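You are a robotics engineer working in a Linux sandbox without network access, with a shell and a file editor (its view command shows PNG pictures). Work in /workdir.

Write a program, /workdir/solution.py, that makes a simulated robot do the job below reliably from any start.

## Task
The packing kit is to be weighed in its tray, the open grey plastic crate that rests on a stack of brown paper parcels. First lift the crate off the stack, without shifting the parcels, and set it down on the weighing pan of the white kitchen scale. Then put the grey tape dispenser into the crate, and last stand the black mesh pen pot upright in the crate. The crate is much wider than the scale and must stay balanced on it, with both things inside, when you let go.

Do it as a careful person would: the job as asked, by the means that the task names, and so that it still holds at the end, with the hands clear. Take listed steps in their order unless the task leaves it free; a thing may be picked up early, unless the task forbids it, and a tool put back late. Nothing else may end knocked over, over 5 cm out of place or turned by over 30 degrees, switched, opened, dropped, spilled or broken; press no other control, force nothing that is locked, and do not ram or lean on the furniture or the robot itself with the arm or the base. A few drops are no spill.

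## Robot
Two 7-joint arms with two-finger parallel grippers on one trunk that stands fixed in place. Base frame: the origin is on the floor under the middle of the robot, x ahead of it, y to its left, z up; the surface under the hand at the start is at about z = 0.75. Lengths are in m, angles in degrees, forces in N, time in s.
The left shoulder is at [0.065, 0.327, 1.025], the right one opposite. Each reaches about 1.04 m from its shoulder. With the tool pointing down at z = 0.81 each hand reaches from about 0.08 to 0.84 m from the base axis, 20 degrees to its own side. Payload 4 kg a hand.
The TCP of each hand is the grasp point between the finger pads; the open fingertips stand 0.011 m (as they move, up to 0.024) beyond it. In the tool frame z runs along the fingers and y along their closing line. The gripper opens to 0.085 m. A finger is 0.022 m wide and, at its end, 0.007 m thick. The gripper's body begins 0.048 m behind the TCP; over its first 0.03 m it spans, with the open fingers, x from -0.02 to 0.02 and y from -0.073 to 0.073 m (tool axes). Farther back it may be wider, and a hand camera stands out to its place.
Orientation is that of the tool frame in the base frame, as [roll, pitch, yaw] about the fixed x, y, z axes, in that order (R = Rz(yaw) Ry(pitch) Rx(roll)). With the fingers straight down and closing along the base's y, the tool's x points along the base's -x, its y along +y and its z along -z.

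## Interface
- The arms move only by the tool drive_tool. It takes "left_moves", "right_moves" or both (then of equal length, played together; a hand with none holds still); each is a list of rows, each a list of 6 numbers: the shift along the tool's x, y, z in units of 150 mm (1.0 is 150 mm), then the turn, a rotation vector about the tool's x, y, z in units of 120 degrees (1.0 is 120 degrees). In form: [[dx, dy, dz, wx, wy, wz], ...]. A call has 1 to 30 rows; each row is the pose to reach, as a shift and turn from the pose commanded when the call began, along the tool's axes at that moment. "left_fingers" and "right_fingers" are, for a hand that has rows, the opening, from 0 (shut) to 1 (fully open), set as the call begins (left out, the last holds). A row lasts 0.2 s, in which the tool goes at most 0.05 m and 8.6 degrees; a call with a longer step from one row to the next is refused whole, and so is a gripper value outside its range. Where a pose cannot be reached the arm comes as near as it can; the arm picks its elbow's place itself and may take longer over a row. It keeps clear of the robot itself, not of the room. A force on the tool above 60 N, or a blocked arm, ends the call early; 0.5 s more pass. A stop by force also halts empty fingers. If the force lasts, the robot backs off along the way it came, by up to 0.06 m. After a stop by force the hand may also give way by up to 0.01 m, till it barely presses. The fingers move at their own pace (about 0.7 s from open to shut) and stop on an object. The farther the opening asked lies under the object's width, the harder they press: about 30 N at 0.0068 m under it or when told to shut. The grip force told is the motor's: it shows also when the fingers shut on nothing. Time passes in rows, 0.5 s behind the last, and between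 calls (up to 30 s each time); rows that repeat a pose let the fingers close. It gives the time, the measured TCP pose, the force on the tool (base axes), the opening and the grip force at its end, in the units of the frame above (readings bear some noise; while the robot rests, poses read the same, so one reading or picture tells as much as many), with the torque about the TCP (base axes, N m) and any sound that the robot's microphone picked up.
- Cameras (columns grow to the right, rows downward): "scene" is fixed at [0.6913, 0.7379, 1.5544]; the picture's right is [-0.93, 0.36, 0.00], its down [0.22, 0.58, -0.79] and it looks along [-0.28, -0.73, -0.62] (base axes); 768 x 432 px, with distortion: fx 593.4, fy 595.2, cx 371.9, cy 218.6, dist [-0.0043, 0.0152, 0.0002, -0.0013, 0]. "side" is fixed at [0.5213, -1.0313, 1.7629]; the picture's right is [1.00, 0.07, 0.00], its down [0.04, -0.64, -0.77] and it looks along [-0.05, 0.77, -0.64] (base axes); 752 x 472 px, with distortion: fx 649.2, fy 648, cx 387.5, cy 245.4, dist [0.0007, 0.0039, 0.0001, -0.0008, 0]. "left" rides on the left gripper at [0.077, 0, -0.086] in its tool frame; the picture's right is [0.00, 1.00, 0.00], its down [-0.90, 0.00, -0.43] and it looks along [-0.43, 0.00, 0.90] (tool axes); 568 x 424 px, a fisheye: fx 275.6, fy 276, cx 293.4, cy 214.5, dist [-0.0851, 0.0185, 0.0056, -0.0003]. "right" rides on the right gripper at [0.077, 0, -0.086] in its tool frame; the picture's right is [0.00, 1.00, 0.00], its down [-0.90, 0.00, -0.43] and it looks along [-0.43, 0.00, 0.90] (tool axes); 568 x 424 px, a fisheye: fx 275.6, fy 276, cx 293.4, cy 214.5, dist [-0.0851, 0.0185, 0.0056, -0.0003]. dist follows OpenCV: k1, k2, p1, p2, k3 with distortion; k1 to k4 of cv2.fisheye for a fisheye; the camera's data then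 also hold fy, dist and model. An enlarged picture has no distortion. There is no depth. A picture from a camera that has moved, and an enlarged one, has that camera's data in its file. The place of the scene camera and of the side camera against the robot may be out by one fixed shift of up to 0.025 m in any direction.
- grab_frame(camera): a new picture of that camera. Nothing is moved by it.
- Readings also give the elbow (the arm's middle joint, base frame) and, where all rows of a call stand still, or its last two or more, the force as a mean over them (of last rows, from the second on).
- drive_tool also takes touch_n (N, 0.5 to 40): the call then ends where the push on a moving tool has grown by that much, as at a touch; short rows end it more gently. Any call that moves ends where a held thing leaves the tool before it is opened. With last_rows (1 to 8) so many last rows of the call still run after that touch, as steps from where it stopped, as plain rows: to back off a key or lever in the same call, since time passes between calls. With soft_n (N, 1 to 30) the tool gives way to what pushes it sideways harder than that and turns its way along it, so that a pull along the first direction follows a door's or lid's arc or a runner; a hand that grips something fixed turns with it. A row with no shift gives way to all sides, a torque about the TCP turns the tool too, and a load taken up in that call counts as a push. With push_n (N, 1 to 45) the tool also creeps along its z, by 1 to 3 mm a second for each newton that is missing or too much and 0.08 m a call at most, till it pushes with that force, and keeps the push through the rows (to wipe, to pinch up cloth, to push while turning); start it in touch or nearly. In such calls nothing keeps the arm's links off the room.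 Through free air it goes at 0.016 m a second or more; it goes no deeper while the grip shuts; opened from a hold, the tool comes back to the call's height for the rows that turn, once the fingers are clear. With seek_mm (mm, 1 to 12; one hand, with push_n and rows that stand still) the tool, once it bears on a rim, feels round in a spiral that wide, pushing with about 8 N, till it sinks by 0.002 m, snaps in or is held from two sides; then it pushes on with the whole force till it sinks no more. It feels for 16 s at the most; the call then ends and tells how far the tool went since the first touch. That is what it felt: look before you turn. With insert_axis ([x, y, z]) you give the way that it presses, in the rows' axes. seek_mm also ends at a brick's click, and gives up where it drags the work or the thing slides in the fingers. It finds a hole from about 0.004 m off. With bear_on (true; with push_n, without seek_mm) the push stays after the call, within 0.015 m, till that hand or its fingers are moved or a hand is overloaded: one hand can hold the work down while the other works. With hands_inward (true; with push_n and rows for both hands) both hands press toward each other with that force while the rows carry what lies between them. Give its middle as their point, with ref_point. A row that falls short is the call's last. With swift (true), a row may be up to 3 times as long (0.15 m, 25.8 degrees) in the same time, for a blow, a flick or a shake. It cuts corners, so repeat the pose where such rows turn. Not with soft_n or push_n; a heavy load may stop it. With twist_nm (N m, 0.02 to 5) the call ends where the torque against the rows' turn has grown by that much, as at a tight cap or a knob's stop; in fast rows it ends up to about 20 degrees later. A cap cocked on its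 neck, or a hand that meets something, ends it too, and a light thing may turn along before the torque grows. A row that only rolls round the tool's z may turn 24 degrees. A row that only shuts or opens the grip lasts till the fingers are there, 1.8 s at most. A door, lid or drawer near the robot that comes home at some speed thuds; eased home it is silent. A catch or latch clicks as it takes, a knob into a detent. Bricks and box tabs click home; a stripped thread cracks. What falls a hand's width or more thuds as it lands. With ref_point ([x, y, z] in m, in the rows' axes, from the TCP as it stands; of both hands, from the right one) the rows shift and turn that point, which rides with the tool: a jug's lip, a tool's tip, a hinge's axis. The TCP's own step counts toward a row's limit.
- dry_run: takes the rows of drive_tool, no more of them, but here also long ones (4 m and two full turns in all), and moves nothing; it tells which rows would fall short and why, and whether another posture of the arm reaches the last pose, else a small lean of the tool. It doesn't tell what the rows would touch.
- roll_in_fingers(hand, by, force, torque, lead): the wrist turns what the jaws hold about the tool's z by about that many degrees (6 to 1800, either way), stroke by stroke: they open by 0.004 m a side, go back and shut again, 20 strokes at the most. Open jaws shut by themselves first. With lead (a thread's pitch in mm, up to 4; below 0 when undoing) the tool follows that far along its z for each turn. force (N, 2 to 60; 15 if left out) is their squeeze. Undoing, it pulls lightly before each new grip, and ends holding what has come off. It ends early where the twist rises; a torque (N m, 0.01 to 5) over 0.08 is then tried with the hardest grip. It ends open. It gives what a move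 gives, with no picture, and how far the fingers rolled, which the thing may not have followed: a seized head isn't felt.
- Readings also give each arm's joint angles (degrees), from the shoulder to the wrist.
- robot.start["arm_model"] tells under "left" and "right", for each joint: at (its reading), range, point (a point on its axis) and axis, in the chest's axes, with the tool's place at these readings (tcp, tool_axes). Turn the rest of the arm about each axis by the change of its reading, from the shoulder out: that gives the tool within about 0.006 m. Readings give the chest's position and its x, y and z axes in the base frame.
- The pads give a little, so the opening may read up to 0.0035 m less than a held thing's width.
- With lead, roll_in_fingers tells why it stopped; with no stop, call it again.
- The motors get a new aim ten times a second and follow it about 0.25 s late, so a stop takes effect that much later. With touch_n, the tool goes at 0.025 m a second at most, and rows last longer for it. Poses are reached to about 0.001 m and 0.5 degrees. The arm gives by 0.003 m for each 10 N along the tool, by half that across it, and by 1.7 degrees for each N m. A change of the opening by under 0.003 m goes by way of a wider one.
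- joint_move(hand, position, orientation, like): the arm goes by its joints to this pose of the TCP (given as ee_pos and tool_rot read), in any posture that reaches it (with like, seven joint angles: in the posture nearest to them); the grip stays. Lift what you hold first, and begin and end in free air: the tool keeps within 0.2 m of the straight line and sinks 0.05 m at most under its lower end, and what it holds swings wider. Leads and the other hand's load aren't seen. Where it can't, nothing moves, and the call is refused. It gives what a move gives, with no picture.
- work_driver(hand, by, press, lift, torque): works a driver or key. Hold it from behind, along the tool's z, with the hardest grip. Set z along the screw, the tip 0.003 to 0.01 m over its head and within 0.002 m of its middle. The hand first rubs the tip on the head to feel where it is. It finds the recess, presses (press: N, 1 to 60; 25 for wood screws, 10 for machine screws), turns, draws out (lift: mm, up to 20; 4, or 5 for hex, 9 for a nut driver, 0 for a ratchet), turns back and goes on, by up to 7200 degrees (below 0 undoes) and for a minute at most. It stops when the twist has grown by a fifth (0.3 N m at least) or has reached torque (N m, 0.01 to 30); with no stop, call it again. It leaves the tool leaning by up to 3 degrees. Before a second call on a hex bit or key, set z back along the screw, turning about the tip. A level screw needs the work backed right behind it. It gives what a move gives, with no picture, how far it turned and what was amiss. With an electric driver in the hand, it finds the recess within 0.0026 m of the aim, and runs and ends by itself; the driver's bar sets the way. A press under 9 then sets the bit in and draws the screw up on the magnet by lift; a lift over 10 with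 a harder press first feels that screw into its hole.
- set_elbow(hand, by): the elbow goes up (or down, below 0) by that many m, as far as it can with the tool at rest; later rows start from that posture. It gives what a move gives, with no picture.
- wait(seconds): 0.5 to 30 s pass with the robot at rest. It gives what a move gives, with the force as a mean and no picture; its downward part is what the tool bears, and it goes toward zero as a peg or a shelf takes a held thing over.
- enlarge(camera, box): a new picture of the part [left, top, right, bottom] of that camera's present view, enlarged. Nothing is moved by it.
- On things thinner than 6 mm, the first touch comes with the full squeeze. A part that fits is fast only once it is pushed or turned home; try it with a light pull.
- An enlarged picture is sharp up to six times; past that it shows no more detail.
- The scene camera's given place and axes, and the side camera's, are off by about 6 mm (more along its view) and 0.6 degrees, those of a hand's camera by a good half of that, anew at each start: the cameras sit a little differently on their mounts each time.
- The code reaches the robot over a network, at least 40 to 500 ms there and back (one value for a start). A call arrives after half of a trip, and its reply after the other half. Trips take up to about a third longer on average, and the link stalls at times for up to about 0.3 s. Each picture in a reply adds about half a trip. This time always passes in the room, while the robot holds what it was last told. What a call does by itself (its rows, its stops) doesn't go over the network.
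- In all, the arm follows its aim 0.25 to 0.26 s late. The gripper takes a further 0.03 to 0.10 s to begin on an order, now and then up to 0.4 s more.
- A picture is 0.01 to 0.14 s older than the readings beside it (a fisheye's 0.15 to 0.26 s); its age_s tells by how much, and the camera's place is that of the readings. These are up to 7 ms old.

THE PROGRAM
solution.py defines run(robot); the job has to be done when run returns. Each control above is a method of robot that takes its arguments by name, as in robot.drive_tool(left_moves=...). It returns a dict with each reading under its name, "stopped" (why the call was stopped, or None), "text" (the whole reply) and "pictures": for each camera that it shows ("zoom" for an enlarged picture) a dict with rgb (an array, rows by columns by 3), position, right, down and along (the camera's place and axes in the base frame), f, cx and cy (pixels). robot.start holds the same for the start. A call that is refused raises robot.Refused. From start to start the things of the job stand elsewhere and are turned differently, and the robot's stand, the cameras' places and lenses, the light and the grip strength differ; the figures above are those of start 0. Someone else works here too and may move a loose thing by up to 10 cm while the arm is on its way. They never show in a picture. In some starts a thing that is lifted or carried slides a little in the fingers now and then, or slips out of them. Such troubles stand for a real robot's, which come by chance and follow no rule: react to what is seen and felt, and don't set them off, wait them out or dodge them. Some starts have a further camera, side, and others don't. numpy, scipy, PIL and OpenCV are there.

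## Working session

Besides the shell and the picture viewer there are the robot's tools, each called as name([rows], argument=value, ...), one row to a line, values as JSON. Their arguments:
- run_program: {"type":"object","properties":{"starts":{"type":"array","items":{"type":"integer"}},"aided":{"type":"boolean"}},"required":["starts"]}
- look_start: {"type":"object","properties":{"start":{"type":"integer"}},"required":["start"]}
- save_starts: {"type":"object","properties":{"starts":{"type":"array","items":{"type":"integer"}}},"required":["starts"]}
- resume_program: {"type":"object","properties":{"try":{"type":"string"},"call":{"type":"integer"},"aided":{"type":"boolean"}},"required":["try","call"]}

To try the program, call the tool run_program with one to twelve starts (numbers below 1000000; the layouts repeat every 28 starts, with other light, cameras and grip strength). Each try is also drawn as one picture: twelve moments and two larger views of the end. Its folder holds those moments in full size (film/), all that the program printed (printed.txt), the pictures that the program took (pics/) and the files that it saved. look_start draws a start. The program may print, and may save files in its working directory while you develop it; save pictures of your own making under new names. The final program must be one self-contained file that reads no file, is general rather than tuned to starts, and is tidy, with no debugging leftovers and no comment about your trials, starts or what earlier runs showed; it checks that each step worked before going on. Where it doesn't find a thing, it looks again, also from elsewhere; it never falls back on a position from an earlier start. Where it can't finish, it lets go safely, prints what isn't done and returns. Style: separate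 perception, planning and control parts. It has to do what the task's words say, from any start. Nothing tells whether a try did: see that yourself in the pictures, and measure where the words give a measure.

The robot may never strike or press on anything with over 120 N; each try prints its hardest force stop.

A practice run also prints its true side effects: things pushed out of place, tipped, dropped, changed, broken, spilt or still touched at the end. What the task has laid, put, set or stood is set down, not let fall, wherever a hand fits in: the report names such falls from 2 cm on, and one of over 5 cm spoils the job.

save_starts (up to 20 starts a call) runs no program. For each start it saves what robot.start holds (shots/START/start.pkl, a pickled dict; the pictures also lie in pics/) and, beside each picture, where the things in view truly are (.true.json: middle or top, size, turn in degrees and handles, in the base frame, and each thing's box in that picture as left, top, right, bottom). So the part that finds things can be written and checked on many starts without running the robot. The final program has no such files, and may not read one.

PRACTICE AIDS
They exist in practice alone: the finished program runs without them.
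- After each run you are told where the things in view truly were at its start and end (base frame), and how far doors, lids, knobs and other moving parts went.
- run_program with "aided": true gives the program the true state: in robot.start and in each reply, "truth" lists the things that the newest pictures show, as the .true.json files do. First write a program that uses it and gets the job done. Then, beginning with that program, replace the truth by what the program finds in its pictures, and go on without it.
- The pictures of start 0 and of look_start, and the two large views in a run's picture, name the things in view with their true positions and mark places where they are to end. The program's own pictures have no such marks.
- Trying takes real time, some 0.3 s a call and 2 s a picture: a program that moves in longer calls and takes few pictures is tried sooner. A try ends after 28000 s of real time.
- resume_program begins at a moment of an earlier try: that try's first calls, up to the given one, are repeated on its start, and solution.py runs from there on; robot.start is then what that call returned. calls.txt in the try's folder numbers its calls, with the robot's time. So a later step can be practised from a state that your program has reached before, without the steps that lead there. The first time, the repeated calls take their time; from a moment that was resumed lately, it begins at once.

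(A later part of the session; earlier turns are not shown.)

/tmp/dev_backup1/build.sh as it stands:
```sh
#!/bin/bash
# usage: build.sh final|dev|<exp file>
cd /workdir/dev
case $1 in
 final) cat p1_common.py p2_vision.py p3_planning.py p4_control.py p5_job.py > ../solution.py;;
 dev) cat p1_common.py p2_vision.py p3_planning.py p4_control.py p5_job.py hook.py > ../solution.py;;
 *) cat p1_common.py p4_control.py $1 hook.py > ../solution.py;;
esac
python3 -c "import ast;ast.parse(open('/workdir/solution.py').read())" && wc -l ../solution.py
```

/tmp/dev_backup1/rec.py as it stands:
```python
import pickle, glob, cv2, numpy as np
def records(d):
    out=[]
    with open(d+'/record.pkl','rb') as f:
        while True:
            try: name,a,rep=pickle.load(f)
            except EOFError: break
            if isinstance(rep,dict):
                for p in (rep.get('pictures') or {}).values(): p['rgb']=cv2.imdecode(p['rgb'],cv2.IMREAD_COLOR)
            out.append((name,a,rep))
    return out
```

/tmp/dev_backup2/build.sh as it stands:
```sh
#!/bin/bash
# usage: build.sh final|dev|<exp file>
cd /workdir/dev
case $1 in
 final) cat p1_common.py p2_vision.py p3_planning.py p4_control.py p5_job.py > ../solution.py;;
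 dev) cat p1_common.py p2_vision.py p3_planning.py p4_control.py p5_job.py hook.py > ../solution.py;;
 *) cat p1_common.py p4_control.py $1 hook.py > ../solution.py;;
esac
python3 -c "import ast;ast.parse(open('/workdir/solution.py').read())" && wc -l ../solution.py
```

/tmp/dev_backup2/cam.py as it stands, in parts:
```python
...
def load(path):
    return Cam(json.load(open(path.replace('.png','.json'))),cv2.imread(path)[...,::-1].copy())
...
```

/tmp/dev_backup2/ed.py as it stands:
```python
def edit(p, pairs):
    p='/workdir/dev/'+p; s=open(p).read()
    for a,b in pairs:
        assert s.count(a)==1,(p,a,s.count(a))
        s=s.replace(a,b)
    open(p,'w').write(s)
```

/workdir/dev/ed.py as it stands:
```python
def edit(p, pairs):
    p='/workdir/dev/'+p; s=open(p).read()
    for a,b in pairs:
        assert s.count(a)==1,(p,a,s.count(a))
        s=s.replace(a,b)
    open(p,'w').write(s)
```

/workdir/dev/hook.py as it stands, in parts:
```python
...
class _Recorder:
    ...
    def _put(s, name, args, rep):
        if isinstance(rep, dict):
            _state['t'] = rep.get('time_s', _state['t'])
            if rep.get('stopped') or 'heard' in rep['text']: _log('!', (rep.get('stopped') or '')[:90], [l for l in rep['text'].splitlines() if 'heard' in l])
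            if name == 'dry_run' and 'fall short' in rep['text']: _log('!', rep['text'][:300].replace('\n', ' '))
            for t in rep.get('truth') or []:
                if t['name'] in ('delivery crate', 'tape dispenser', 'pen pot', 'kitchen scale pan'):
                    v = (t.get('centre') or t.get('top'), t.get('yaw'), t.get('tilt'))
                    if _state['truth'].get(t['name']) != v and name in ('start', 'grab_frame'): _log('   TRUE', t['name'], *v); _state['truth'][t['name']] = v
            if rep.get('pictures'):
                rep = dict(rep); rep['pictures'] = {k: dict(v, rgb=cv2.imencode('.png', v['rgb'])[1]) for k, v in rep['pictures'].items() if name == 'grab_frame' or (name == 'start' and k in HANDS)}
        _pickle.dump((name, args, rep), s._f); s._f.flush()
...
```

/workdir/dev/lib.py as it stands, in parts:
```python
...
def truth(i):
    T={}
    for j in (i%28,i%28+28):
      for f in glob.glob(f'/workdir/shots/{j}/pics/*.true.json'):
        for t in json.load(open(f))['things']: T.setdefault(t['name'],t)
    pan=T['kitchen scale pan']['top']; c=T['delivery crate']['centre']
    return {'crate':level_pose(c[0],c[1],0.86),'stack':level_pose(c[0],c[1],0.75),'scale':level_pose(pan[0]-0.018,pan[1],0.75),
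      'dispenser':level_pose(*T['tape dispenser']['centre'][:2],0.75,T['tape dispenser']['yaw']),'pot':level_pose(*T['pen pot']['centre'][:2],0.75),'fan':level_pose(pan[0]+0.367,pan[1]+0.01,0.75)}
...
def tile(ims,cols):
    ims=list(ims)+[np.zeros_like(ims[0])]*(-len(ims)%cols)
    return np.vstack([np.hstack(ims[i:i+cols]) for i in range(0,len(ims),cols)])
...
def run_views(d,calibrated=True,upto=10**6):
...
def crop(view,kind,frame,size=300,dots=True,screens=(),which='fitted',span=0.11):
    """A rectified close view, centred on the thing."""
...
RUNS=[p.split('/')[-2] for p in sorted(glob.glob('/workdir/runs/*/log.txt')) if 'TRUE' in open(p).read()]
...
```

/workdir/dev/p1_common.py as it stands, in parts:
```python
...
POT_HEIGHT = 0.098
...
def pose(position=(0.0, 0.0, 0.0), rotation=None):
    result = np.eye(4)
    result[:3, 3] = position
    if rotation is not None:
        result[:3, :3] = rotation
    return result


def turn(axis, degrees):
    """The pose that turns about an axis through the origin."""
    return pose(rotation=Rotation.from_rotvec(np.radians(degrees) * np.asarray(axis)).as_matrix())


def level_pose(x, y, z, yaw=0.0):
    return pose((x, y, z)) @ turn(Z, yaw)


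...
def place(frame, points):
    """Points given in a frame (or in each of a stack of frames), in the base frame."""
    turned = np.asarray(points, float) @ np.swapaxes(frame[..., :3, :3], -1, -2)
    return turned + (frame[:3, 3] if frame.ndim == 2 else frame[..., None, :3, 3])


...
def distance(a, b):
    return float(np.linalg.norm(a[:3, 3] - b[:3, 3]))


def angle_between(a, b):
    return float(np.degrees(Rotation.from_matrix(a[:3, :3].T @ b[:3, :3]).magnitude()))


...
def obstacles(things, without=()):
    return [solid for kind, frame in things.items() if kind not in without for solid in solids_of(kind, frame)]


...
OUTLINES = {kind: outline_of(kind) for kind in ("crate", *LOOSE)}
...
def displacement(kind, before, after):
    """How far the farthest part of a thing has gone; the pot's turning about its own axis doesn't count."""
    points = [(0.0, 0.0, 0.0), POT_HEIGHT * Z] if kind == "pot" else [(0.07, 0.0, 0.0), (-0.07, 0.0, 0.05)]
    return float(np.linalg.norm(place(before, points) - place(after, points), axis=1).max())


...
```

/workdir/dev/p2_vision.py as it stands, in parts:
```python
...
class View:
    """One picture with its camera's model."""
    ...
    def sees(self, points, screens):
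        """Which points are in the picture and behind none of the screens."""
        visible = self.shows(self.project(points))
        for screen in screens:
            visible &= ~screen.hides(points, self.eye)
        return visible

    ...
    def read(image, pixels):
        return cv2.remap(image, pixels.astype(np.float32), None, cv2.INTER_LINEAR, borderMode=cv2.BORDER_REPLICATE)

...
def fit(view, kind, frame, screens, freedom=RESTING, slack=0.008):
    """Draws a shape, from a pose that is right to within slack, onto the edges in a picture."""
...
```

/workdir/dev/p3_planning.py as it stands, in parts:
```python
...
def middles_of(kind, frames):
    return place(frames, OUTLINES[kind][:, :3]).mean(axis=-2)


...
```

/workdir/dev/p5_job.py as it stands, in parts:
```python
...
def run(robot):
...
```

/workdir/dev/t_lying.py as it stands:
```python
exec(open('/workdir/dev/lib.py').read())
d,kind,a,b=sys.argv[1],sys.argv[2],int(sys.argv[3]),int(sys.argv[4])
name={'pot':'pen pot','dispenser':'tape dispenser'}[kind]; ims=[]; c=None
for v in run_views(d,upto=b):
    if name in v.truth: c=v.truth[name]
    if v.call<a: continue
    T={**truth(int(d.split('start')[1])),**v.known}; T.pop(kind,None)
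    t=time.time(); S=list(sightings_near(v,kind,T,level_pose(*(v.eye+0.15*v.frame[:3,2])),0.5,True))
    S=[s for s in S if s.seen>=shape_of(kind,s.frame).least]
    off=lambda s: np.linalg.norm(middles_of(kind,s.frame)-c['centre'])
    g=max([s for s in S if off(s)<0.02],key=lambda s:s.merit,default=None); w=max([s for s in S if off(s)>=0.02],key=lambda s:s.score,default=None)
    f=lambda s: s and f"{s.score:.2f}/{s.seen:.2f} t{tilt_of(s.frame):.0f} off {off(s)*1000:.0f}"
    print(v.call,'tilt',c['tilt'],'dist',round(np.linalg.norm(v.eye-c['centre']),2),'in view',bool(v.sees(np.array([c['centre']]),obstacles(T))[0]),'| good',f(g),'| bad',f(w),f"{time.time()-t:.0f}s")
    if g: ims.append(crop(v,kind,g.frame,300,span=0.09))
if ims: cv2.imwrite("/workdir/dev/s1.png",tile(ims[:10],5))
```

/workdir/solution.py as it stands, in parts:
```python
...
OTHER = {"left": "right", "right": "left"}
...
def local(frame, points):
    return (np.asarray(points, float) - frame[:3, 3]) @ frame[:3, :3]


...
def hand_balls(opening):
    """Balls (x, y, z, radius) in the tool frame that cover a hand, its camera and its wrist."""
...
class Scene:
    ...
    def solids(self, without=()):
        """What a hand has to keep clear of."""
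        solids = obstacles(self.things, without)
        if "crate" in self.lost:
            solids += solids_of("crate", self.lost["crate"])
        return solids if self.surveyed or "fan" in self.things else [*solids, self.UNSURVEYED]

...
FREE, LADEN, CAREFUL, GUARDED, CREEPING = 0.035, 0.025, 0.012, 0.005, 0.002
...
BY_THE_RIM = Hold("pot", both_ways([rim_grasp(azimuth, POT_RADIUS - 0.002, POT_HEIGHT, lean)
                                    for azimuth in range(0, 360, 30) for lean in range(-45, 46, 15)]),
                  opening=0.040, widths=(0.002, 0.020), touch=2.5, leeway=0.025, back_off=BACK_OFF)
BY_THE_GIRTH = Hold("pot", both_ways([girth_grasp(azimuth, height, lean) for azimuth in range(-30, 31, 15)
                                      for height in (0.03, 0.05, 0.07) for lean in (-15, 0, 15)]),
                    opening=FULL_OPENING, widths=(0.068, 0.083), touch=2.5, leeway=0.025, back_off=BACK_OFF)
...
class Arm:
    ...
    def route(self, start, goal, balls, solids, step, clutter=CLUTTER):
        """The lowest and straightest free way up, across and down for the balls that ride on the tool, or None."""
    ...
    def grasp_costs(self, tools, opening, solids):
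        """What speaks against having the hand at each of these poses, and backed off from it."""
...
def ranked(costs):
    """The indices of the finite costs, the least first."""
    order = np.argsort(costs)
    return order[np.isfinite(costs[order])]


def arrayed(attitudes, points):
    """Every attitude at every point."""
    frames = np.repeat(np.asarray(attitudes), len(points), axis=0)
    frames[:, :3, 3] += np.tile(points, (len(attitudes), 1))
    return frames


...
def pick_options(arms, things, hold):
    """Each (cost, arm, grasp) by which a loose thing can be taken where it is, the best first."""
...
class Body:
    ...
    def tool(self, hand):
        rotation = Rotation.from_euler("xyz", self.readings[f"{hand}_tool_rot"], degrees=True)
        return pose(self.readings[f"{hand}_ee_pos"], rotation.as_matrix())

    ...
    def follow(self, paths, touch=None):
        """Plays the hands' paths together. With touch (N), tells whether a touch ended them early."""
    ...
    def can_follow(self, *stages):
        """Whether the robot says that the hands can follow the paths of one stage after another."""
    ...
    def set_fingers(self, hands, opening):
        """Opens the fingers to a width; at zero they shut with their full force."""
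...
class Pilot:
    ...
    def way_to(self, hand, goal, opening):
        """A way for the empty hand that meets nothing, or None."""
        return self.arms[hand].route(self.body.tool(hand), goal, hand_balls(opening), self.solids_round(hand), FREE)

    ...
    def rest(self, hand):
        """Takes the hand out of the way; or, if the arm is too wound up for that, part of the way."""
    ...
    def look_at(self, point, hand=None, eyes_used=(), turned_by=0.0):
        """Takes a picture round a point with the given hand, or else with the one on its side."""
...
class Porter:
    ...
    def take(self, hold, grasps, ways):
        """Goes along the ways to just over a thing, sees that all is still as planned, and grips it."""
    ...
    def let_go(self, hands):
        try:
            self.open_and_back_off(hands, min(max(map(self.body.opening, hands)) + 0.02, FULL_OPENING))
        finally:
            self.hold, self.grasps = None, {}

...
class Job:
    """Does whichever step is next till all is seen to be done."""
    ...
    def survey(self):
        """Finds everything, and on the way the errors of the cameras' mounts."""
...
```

```bash
cd /workdir/dev; python3 t_lying.py 019_start4 pot 30 95; cp s1.png /tmp/s4.png; python3 t_lying.py 019_start25 pot 67 125; python3 - <<'E'
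import cv2,numpy as np
a,b=cv2.imread('/tmp/s4.png'),cv2.imread('/workdir/dev/s1.png')
cv2.imwrite('/tmp/o.png',np.vstack([a,b]))
E
```

```text
30 tilt 90 dist 0.42 in view True | good None | bad None 5s
33 tilt 90 dist 0.44 in view True | good None | bad None 5s
38 tilt 90 dist 0.43 in view True | good 0.77/0.29 t98 off 8 | bad None 4s
41 tilt 90 dist 0.38 in view True | good 0.64/0.34 t89 off 3 | bad 0.68/0.33 t95 off 188 5s
46 tilt 90 dist 0.49 in view True | good None | bad 0.43/0.21 t0 off 345 5s
49 tilt 90 dist 0.51 in view True | good None | bad 0.43/0.23 t79 off 209 5s
52 tilt 90 dist 0.45 in view True | good None | bad None 5s
55 tilt 90 dist 0.54 in view True | good None | bad None 4s
60 tilt 90 dist 0.42 in view True | good 0.70/0.25 t98 off 9 | bad None 4s
63 tilt 90 dist 0.38 in view True | good 0.65/0.35 t89 off 3 | bad 0.68/0.33 t95 off 188 4s
66 tilt 90 dist 0.44 in view True | good 0.70/0.38 t92 off 7 | bad 0.48/0.24 t0 off 453 4s
71 tilt 90 dist 0.46 in view True | good None | bad 0.50/0.27 t88 off 200 4s
74 tilt 90 dist 0.5 in view True | good None | bad 0.57/0.31 t84 off 204 5s
77 tilt 90 dist 0.45 in view True | good None | bad None 5s
80 tilt 90 dist 0.62 in view False | good None | bad None 5s
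85 tilt 90 dist 0.42 in view True | good 0.75/0.27 t98 off 8 | bad None 4s
88 tilt 90 dist 0.38 in view True | good 0.65/0.35 t89 off 2 | bad 0.71/0.34 t95 off 188 5s
91 tilt 90 dist 0.44 in view True | good 0.72/0.39 t91 off 8 | bad 0.52/0.22 t0 off 469 5s
94 tilt 90 dist 0.7 in view False | good None | bad None 2s
67 tilt 90 dist 0.41 in view True | good None | bad None 5s
70 tilt 90 dist 0.49 in view True | good None | bad None 5s
73 tilt 90 dist 0.53 in view True | good None | bad 0.60/0.31 t84 off 446 5s
76 tilt 90 dist 0.64 in view False | good None | bad 0.64/0.34 t81 off 445 6s
79 tilt 90 dist 0.4 in view False | good None | bad None 4s
84 tilt 90 dist 0.57 in view True | good None | bad None 8s
88 tilt 90 dist 0.57 in view True | good None | bad 0.52/0.26 t86 off 474 6s
91 tilt 90 dist 0.63 in view True | good None | bad None 6s
94 tilt 90 dist 0.46 in view True | good 0.63/0.34 t90 off 9 | bad None 5s
99 tilt 90 dist 0.77 in view True | good None | bad 0.60/0.24 t97 off 789 5s
102 tilt 90 dist 0.68 in view False | good None | bad None 4s
107 tilt 90 dist 0.64 in view True | good None | bad 0.73/0.39 t82 off 438 4s
110 tilt 90 dist 0.65 in view False | good None | bad 0.62/0.33 t82 off 440 4s
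114 tilt 90 dist 0.54 in view False | good None | bad 0.61/0.33 t86 off 413 7s
117 tilt 90 dist 0.66 in view False | good None | bad None 7s
122 tilt 90 dist 0.61 in view True | good None | bad 0.42/0.23 t84 off 72 6s
```

View /tmp/o.png

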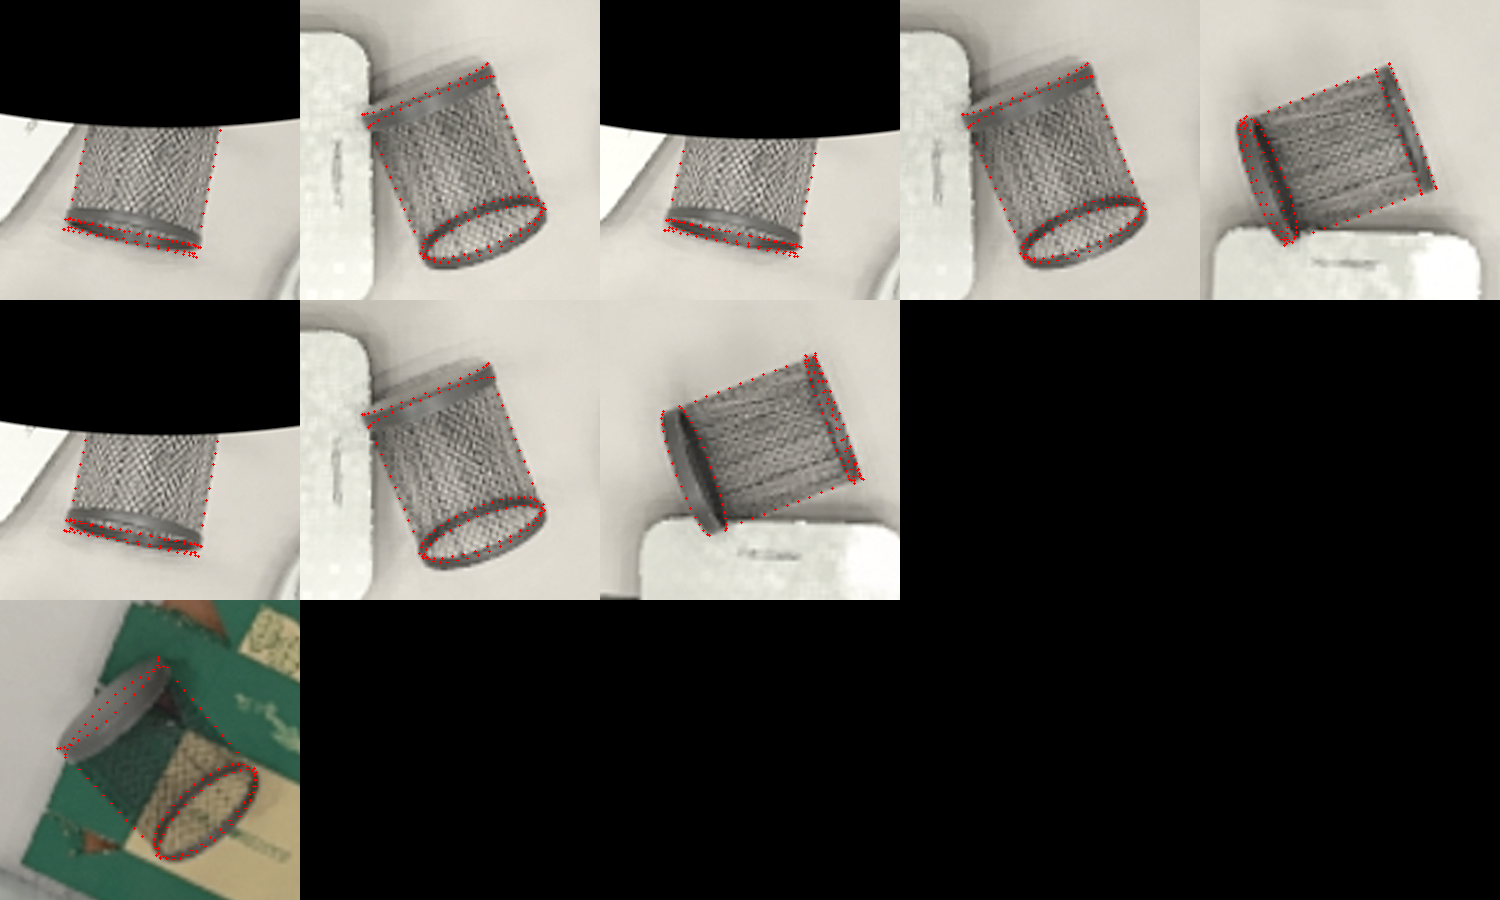

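```bash
cd /workdir/dev; cat rec.py; cat > mk_lying.py <<'E'
# collects views of lying pots with their true poses into /tmp/lying.pkl
exec(open('/workdir/dev/lib.py').read())
import os
OUT=pickle.load(open('/tmp/lying.pkl','rb')) if os.path.exists('/tmp/lying.pkl') else {}
for d in RUNS:
    log=open(f'/workdir/runs/{d}/log.txt').read()
    if d in OUT or not re.search(r'TRUE pen pot \[.*\] \S+ (8\d|9\d)\n',log): continue
    groups={}; c=None
    for v in run_views(d):
        if 'pen pot' in v.truth: c=v.truth['pen pot']
        if c and 75<c['tilt']<105 and ('pen pot' in v.truth or v.sees(np.array([c['centre']]),[])[0]) and np.linalg.norm(v.eye-c['centre'])<0.6:
            G=groups.setdefault(tuple(np.round(c['centre'],2)),[])
            if any(distance(v.frame,w.frame)<0.02 and angle_between(v.frame,w.frame)<10 for w,_,_ in G): continue
            T={**truth(int(d.split('start')[1])),**v.known}; T.pop('pot',None); G.append((v,T,c))
    OUT[d]=[]
    for key,G in groups.items():
        c=G[0][2]; best=[]
        for yaw in range(0,360,10):
            f=level_pose(*c['centre'],yaw)@turn(Y,90)@pose(-POT_HEIGHT/2*Z)
            S=[fit(v,'pot',f,obstacles(T),slack=0.004) for v,T,_ in G]
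            best.append((sum(s.seen for s in S if displacement('pot',f,s.frame)<0.012),yaw))
        y0=max(best)[1]; best=[]
        for yaw in np.arange(y0-8,y0+9,2):
            f=level_pose(*c['centre'],yaw)@turn(Y,90)@pose(-POT_HEIGHT/2*Z)
            best.append((sum(s.seen*np.exp(-(displacement('pot',f,s.frame)/0.006)**2) for s in [fit(v,'pot',f,obstacles(T),slack=0.003) for v,T,_ in G]),yaw))
        f=level_pose(*c['centre'],max(best)[1])@turn(Y,90)@pose(-POT_HEIGHT/2*Z)
        print(d,c['centre'],c['yaw'],c['tilt'],'axis yaw',max(best)[1],len(G),flush=True)
        for v,T,_ in G:
            p=dict(v.picture); OUT[d].append(dict(call=v.call,hand=v.hand,picture={k:p[k] for k in p if k!='truth'},tool=v.tool,frame=v.frame,usable=np.packbits(v.usable),things=T,pot=f))
pickle.dump(OUT,open('/tmp/lying.pkl','wb'))
E
time python3 mk_lying.py; ls -la /tmp/lying.pkl
```

```text
import pickle, glob, cv2, numpy as np
def records(d,upto=10**6):
    out=[]
    with open(d+'/record.pkl','rb') as f:
        while len(out)<=upto:
            try: name,a,rep=pickle.load(f)
            except EOFError: break
            if isinstance(rep,dict):
                for p in (rep.get('pictures') or {}).values(): p['rgb']=cv2.imdecode(p['rgb'],cv2.IMREAD_COLOR)
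            out.append((name,a,rep))
    return out
012_start25 [0.655, -0.529, 0.796] 42.0 84 axis yaw 118 20
012_start9 [0.689, 0.136, 0.79] 54.0 90 axis yaw 144 2
015_start10 [0.706, 0.214, 0.793] 67.0 84 axis yaw 130 5
019_start19 [0.692, -0.035, 0.82] -170.0 90 axis yaw 280 10
019_start23 [0.745, 0.03, 0.79] 163.0 90 axis yaw 254 8
019_start25 [0.85, 0.288, 0.798] -24.0 90 axis yaw 246 15
019_start4 [0.648, -0.094, 0.79] 22.0 90 axis yaw 292 14
019_start8 [0.683, -0.019, 0.82] 110.0 90 axis yaw 200 9
019_start8 [0.402, -0.225, 0.789] 180.0 90 axis yaw 274 7
-rw-r--r-- 1 agent agent 67889915 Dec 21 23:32 /tmp/lying.pkl
real	3m18.988s
user	3m10.653s
sys	0m1.857s
```

```bash
cd /workdir/dev; cat > lylib.py <<'E'
exec(open('/workdir/dev/lib.py').read())
def lying_set(far=0.52):
    out=[]
    for d,L in pickle.load(open('/tmp/lying.pkl','rb')).items():
        for e in L:
            mid=middles_of('pot',e['pot'])
            if np.linalg.norm(e['frame'][:3,3]-mid)>far: continue
            v=View(e['hand'],e['picture'],e['tool'],0.085); v.frame=e['frame']; v.doubt=np.zeros(6)
            v.usable=np.unpackbits(e['usable'])[:v.height*v.width].reshape(v.height,v.width)
            v.run,v.call,v.things,v.pot=d,e['call'],e['things'],e['pot']; v.screens=obstacles(v.things)
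            v.share=v.sees(place(v.pot,OUTLINES['pot'][:,:3]*0.97+(0,0,0.001)),v.screens).mean()
            if v.share>=0.4: out.append(v)
    return out
def label(im,text):
    im=np.ascontiguousarray(im)
    for i,t in enumerate(text.split('\n')):
        cv2.putText(im,t,(2,11+12*i),0,0.38,(0,0,0),3); cv2.putText(im,t,(2,11+12*i),0,0.38,(0,255,255),1)
    return im
E
cat > /tmp/a.py <<'E'
exec(open('/workdir/dev/lylib.py').read())
ims=[]
for v in lying_set():
    s=fit(v,'pot',v.pot,v.screens,slack=0.004)
    ims.append(label(crop(v,'pot',v.pot,160,dots=False,span=0.085),f"{v.run[1:3]}_{v.run.split('start')[1]} {v.call} {s.score:.2f}/{s.seen:.2f}"))
print(len(ims)); cv2.imwrite('/tmp/o.png',tile(ims,9))
E
python3 /tmp/a.py
```

```text
63
```

View /tmp/o.png

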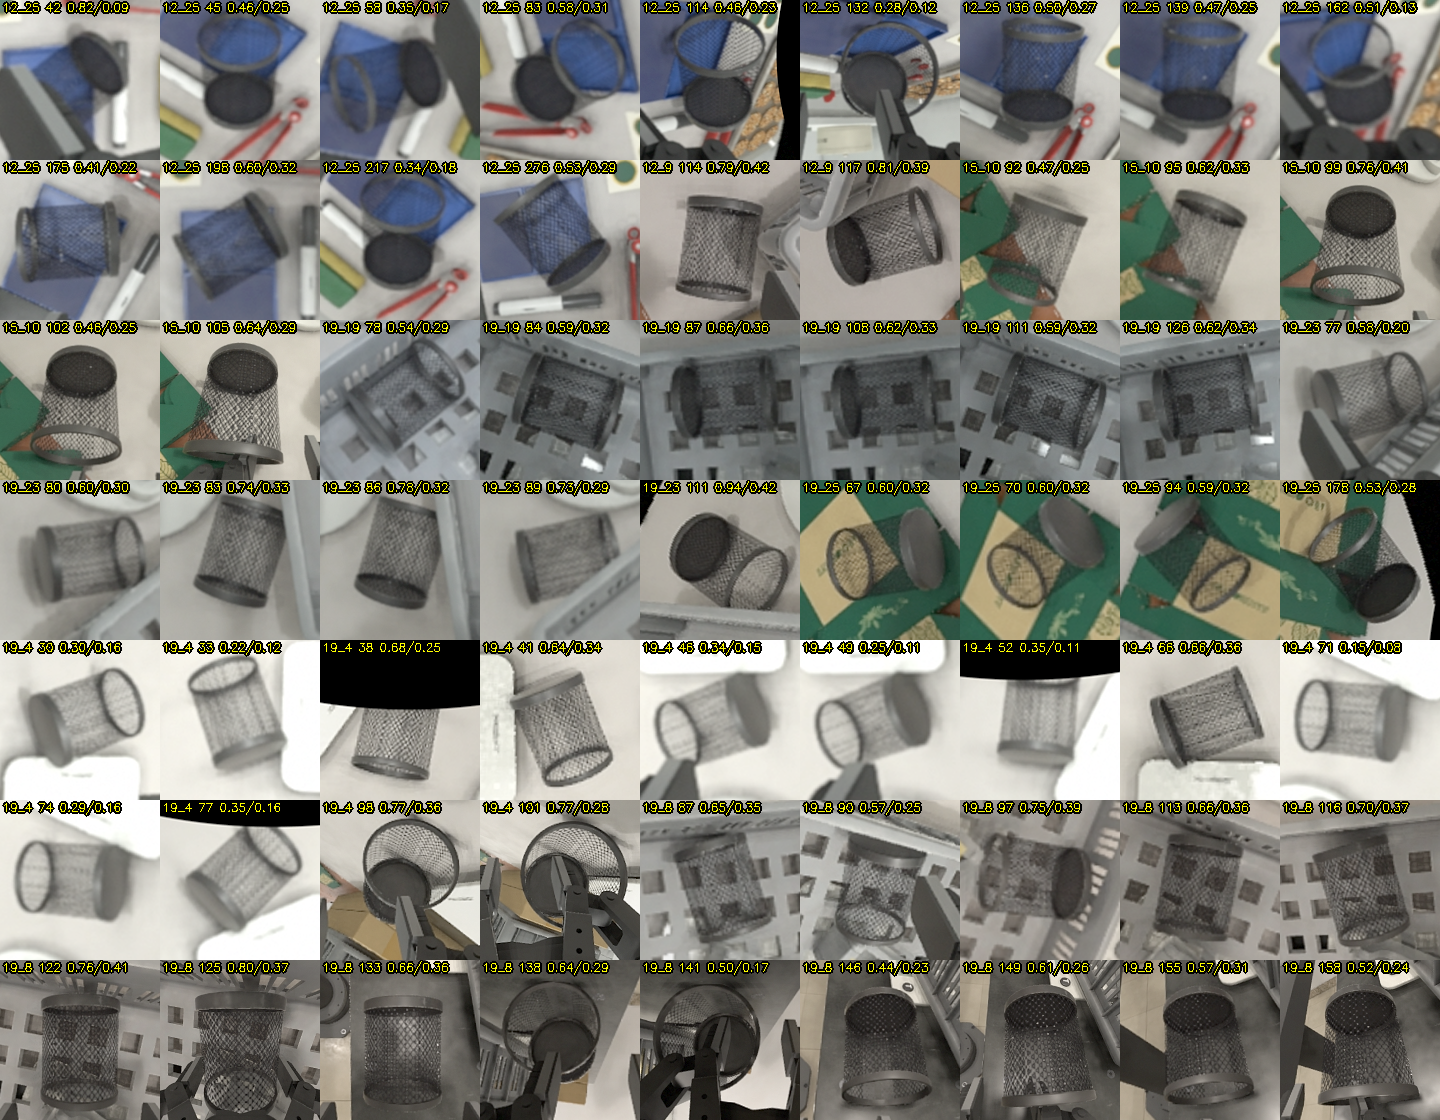

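```bash
cd /workdir/dev; cat > /tmp/exp.py <<'E'
def run(robot):
    r=robot.grab_frame(camera='left'); p=r['pictures']['left']; ims=[p['rgb']]
    for box in ([0,0,284,212],[200,0,484,212],[284,212,568,424],[250,60,390,200]):
        r=robot.enlarge(camera='left',box=box); z=r['pictures']['zoom']
        print({k:(v.shape if k=='rgb' else v) for k,v in z.items()}); cv2.imwrite('z%d.png'%len(ims),z['rgb'][...,::-1]); ims.append(z['rgb'])
    print({k:(v.shape if k=='rgb' else v) for k,v in p.items()}, list(r)[:8], r['text'][:300]); cv2.imwrite('z0.png',p['rgb'][...,::-1])
E
cat p1_common.py /tmp/exp.py > ../solution.py; sed -n 44,50p ../runs/019_start4/calls.txt | cut -c1-100
```

```text
44 140.0 s dry_run
45 145.4 s drive_tool
46 145.7 s grab_frame
47 149.2 s dry_run
48 151.4 s drive_tool
49 151.7 s grab_frame
50 156.5 s dry_run
```

resume_program(try="019_start4", call=46)

```text
start 4: the program ran to its end; ended at 146 s after 5 calls; force stops 0; side effects: pen pot was dropped, not set down; pen pot was let fall 6 cm into its place; picture: runs/020_start4/film.png
truly, at the start (base frame, m): delivery crate middle [0.46, 0.3, 0.92], turned -90.0 degrees; kitchen scale pan top [0.508, -0.1, 0.768], turned -90.0 degrees; tape dispenser middle [0.389, -0.372, 0.786], turned 14.0 degrees; crate top [0.46, 0.3, 0.872], turned -90.0 degrees; pen pot middle [0.673, 0.058, 0.799], turned -135.0 degrees; wrapped pack of box blanks middle [0.46, 0.3, 0.832], turned -90.0 degrees; kitchen scale tare button middle [0.404, -0.155, 0.769], slid to -0.0 (shut 0.0, open 0.002); kitchen scale middle [0.49, -0.1, 0.759], turned -90.0 degrees; wrapped pack of box blanks middle [0.46, 0.3, 0.777], turned -90.0 degrees; desk fan vanes middle [0.843, -0.09, 1.015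], turned to -0.0 degrees (shut 0.0, open 180.0); order card middle [0.6, -0.35, 0.75], turned -88.0 degrees
truly, at the end (base frame, m): delivery crate middle [0.46, 0.3, 0.92], turned -90.0 degrees; kitchen scale pan top [0.508, -0.1, 0.768], turned -90.0 degrees; tape dispenser middle [0.389, -0.372, 0.786], turned 14.0 degrees; crate top [0.46, 0.3, 0.872], turned -90.0 degrees; pen pot middle [0.693, 0.028, 0.799], turned -136.0 degrees; wrapped pack of box blanks middle [0.46, 0.3, 0.832], turned -90.0 degrees; kitchen scale middle [0.49, -0.1, 0.759], turned -90.0 degrees; desk fan vanes middle [0.843, -0.09, 1.015], turned to -0.0 degrees (shut 0.0, open 180.0); kitchen scale tare button middle [0.404, -0.155, 0.769], slid to -0.0 (shut 0.0, open 0.002); wrapped pack of box blanks middle [0.46, 0.3, 0.777], turned -90.0 degrees
truly, parts that move: kitchen scale tare button slides from 0 (shut) to 2 (open) mm: -0 at the start, -0 to -0 on the way, -0 at the end; desk fan vanes turns from 0 (shut) to 180 (open) degrees: -0 at the start, -0 to -0 on the way, -0 at the end; desk fan speed dial turns from 0 (shut) to 120 (open) degrees: 0 at the start, 0 to 0 on the way, 0 at the end; top green box blank tuck flap turns from 90 (shut) to 0 (open) degrees: -0.1 at the start, -0.1 to -0.1 on the way, -0.1 at the end; green box blank tuck flap turns from 90 (shut) to 0 (open) degrees: 0 at the start, 0 to 0 on the way, 0 at the end; top green box blank left dust flap turns from 90 (shut) to 0 (open) degrees: 0 at the start, 0 to 0 on the way, 0 at the end; top green box blank left back hook flap turns from 90 (shut) to 0 (open) degrees: -0 at the start, -0 to -0 on the way, -0 at the end; green box blank left back hook flap turns from 90 (shut) to 0 (open) degrees: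 -0 at the start, -0 to -0 on the way, -0 at the end
{'position': array([0.4168, 0.051 , 1.1973]), 'right': array([2.2e-03, 1.0e+00, 6.0e-04]), 'down': array([ 0.902 , -0.0023,  0.4318]), 'along': array([ 4.318e-01, -4.000e-04, -9.020e-01]), 'f': 266.0, 'cx': 570.2, 'cy': 570.2, 'age_s': 0.195, 'rgb': (568, 568, 3)}
{'position': array([0.4168, 0.051 , 1.1973]), 'right': array([2.2e-03, 1.0e+00, 6.0e-04]), 'down': array([ 0.9021, -0.0023,  0.4317]), 'along': array([ 4.317e-01, -4.000e-04, -9.021e-01]), 'f': 306.0, 'cx': 152.6, 'cy': 518.5, 'age_s': 0.202, 'rgb': (568, 568, 3)}
{'position': array([0.4168, 0.051 , 1.1973]), 'right': array([2.2e-03, 1.0e+00, 7.0e-04]), 'down': array([ 0.9021, -0.0023,  0.4317]), 'along': array([ 4.317e-01, -3.000e-04, -9.021e-01]), 'f': 259.3, 'cx': 11.8, 'cy': 11.8, 'age_s': 0.217, 'rgb': (568, 568, 3)}
{'position': array([0.4168, 0.051 , 1.1973]), 'right': array([2.2e-03, 1.0e+00, 7.0e-04]), 'down': array([ 0.9021, -0.0023,  0.4317]), 'along': array([ 4.317e-01, -3.000e-04, -9.021e-01]), 'f': 888.4, 'cx': 173.5, 'cy': 614.6, 'age_s': 0.198, 'rgb': (568, 568, 3)}
{'position': array([0.4168, 0.051 , 1.1973]), 'right': array([2.2e-03, 1.0e+00, 7.0e-04]), 'down': array([ 0.902 , -0.0023,  0.4318]), 'along': array([ 4.318e-01, -3.000e-04, -9.020e-01]), 'f': 275.6, 'cx': 293.4, 'cy': 214.5, 'fy': 276.0, 'dist': array([-0.0851,  0.0185,  0.0056, -0.0003]), 'model': 'fisheye', 'age_s': 0.207, 'rgb': (424, 568, 3)} ['stopped', 'text', '3.22 times; it has an f, cx and cy of its own', 'pictures'] 3.22 times; it has an f, cx and cy of its own
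```

```bash
cd /workdir/runs/020_start4; ls; python3 -c "
import cv2,numpy as np
a=cv2.imread('z0.png'); a=np.pad(a,((0,144),(0,0),(0,0)))
cv2.imwrite('/tmp/o.png',np.hstack([a,cv2.imread('z4.png')]))"
```

```text
calls.txt
film
film.png
pics
printed.txt
solution.py
z0.png
z1.png
z2.png
z3.png
z4.png
```

View /tmp/o.png

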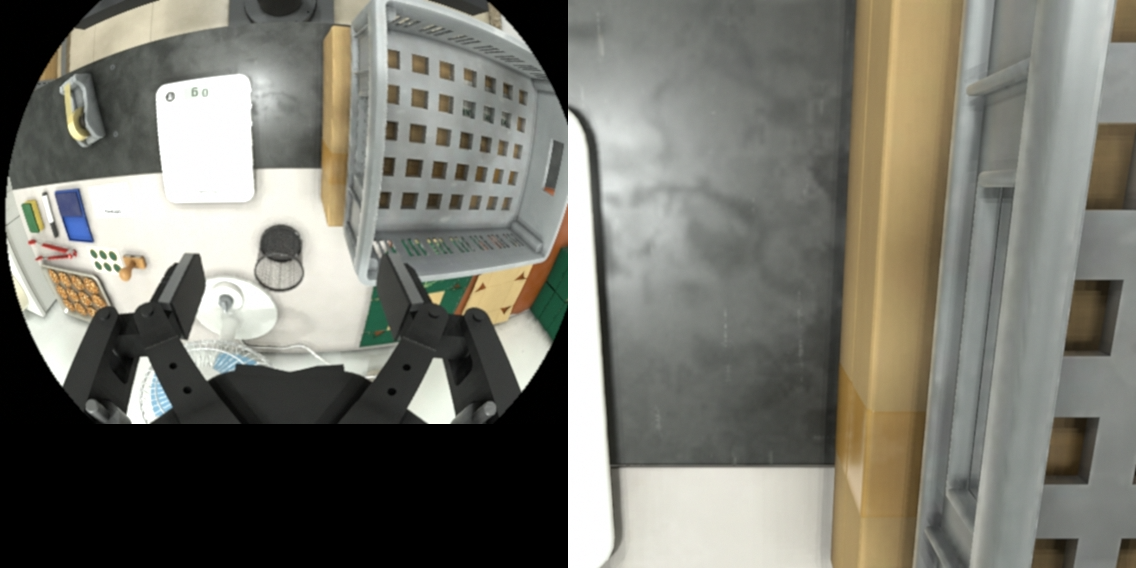

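```bash
cd /workdir/dev
python3 - <<'E'
from ed import edit
edit('hook.py',[("if name == 'grab_frame' or (name == 'start'","if name in ('grab_frame', 'enlarge') or (name == 'start'")])
E
cat > exp_mesh.py <<'E'
def _work(self):
    rng=np.random.default_rng(int(abs(self.body.robot.start['right_ee_pos'][0])*1e4)); robot=self.body.robot
    self.survey(); hold=BY_THE_RIM; S=self.things['scale'][:3,3]
    n=int(abs(robot.start['right_ee_pos'][1])*1e4)%6
    target=S+[(0.30,0.40,0),(0.12,-0.40,0),(-0.05,-0.18,0),(-0.03,0.38,0.125),(0.22,-0.2,0),(0.28,0.2,0)][n]; print('target',n)
    hand='left' if target[1]>-0.15 else 'right'; arm=self.arms[hand]
    if not pick_options([arm],self.things,hold): hand=OTHER[hand]; arm=self.arms[hand]; target=S+(0.3,0.4,0)
    self.pilot.rest(OTHER[hand])
    for cost,_,grasp in pick_options([arm],self.things,hold):
        way=self.pilot.way_to(hand,self.things['pot']@grasp@hold.back_off,hold.opening)
        if way is not None and self.body.can_follow({hand:way}): break
    try: self.porter.take(hold,{hand:grasp},{hand:way})
    except Setback as e: print(e); return
    spots=arrayed([turn(Z,y)@turn(Y,55) for y in range(0,360,20)],[target+0.045*Z]); solids=self.scene.solids(without=('pot',))
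    costs=arm.grasp_costs(spots@grasp,0.04,solids)+rng.uniform(0,1,len(spots))
    load=OUTLINES['pot'].copy(); load[:,:3]=local(grasp,load[:,:3])
    for i in ranked(costs):
        way=arm.route(self.body.tool(hand),spots[i]@grasp,np.vstack([hand_balls(0.04),load]),solids,LADEN)
        if way is not None and self.body.can_follow({hand:way}): break
    with suppress(Setback): self.body.follow({hand:way})
    self.porter.let_go([hand]); self.things['pot']=self.porter_pot=spots[i]; self.pilot.rest(hand); del self.things['pot']
    c={'centre':target,'yaw':0}; eyes=[]
    def tiles(hand):
        nonlocal c
        for x in (83,223,363):
            for y in (10,150):
                r=robot.enlarge(camera=hand,box=[x,y,x+140,y+140])
        r=robot.grab_frame(camera=hand)
        c=next((t for t in r['truth'] if t['name']=='pen pot'),c)
    for k in range(4):
        v=self.pilot.look_at(np.array(c['centre'])+(*rng.uniform(-0.1,0.1,2),0.03),eyes_used=eyes); eyes.append(v.eye); tiles(v.hand)
    print(c)
    for sign,hold in ((90,BY_THE_RIM),(-90,BY_THE_RIM),(90,BY_THE_GIRTH)):
        f=self.things['pot']=level_pose(*c['centre'],c['yaw']+sign)@turn(Y,90)@pose(-POT_HEIGHT/2*Z)
        for cost,arm,grasp in pick_options(self.arms.values(),self.things,hold)[:4]:
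            self.pilot.rest(OTHER[arm.hand]); way=self.pilot.way_to(arm.hand,f@grasp@hold.back_off,hold.opening)
            if way is not None and self.body.can_follow({arm.hand:way}):
                with suppress(Setback): self.body.set_fingers([arm.hand],hold.opening); self.body.follow({arm.hand:way}); tiles(arm.hand)
                break
Job.work=_work
Job.withdraw=lambda self:None
E
./build.sh dev; cat exp_mesh.py >> ../solution.py; python3 - <<'E'
import pickle
for i in range(40):
    s=pickle.load(open(f'/workdir/shots/{i}/start.pkl','rb')); print(i,int(abs(s['right_ee_pos'][1])*1e4)%6,end='; ')
E
```

```text
1968 ../solution.py
0 4; 1 2; 2 0; 3 4; 4 1; 5 2; 6 5; 7 5; 8 0; 9 3; 10 2; 11 0; 12 2; 13 4; 14 1; 15 5; 16 0; 17 1; 18 3; 19 2; 20 4; 21 3; 22 3; 23 2; 24 0; 25 3; 26 5; 27 0; 28 5; 29 2; 30 4; 31 1; 32 3; 33 3; 34 2; 35 1; 36 2; 37 0; 38 5; 39 5; 
```

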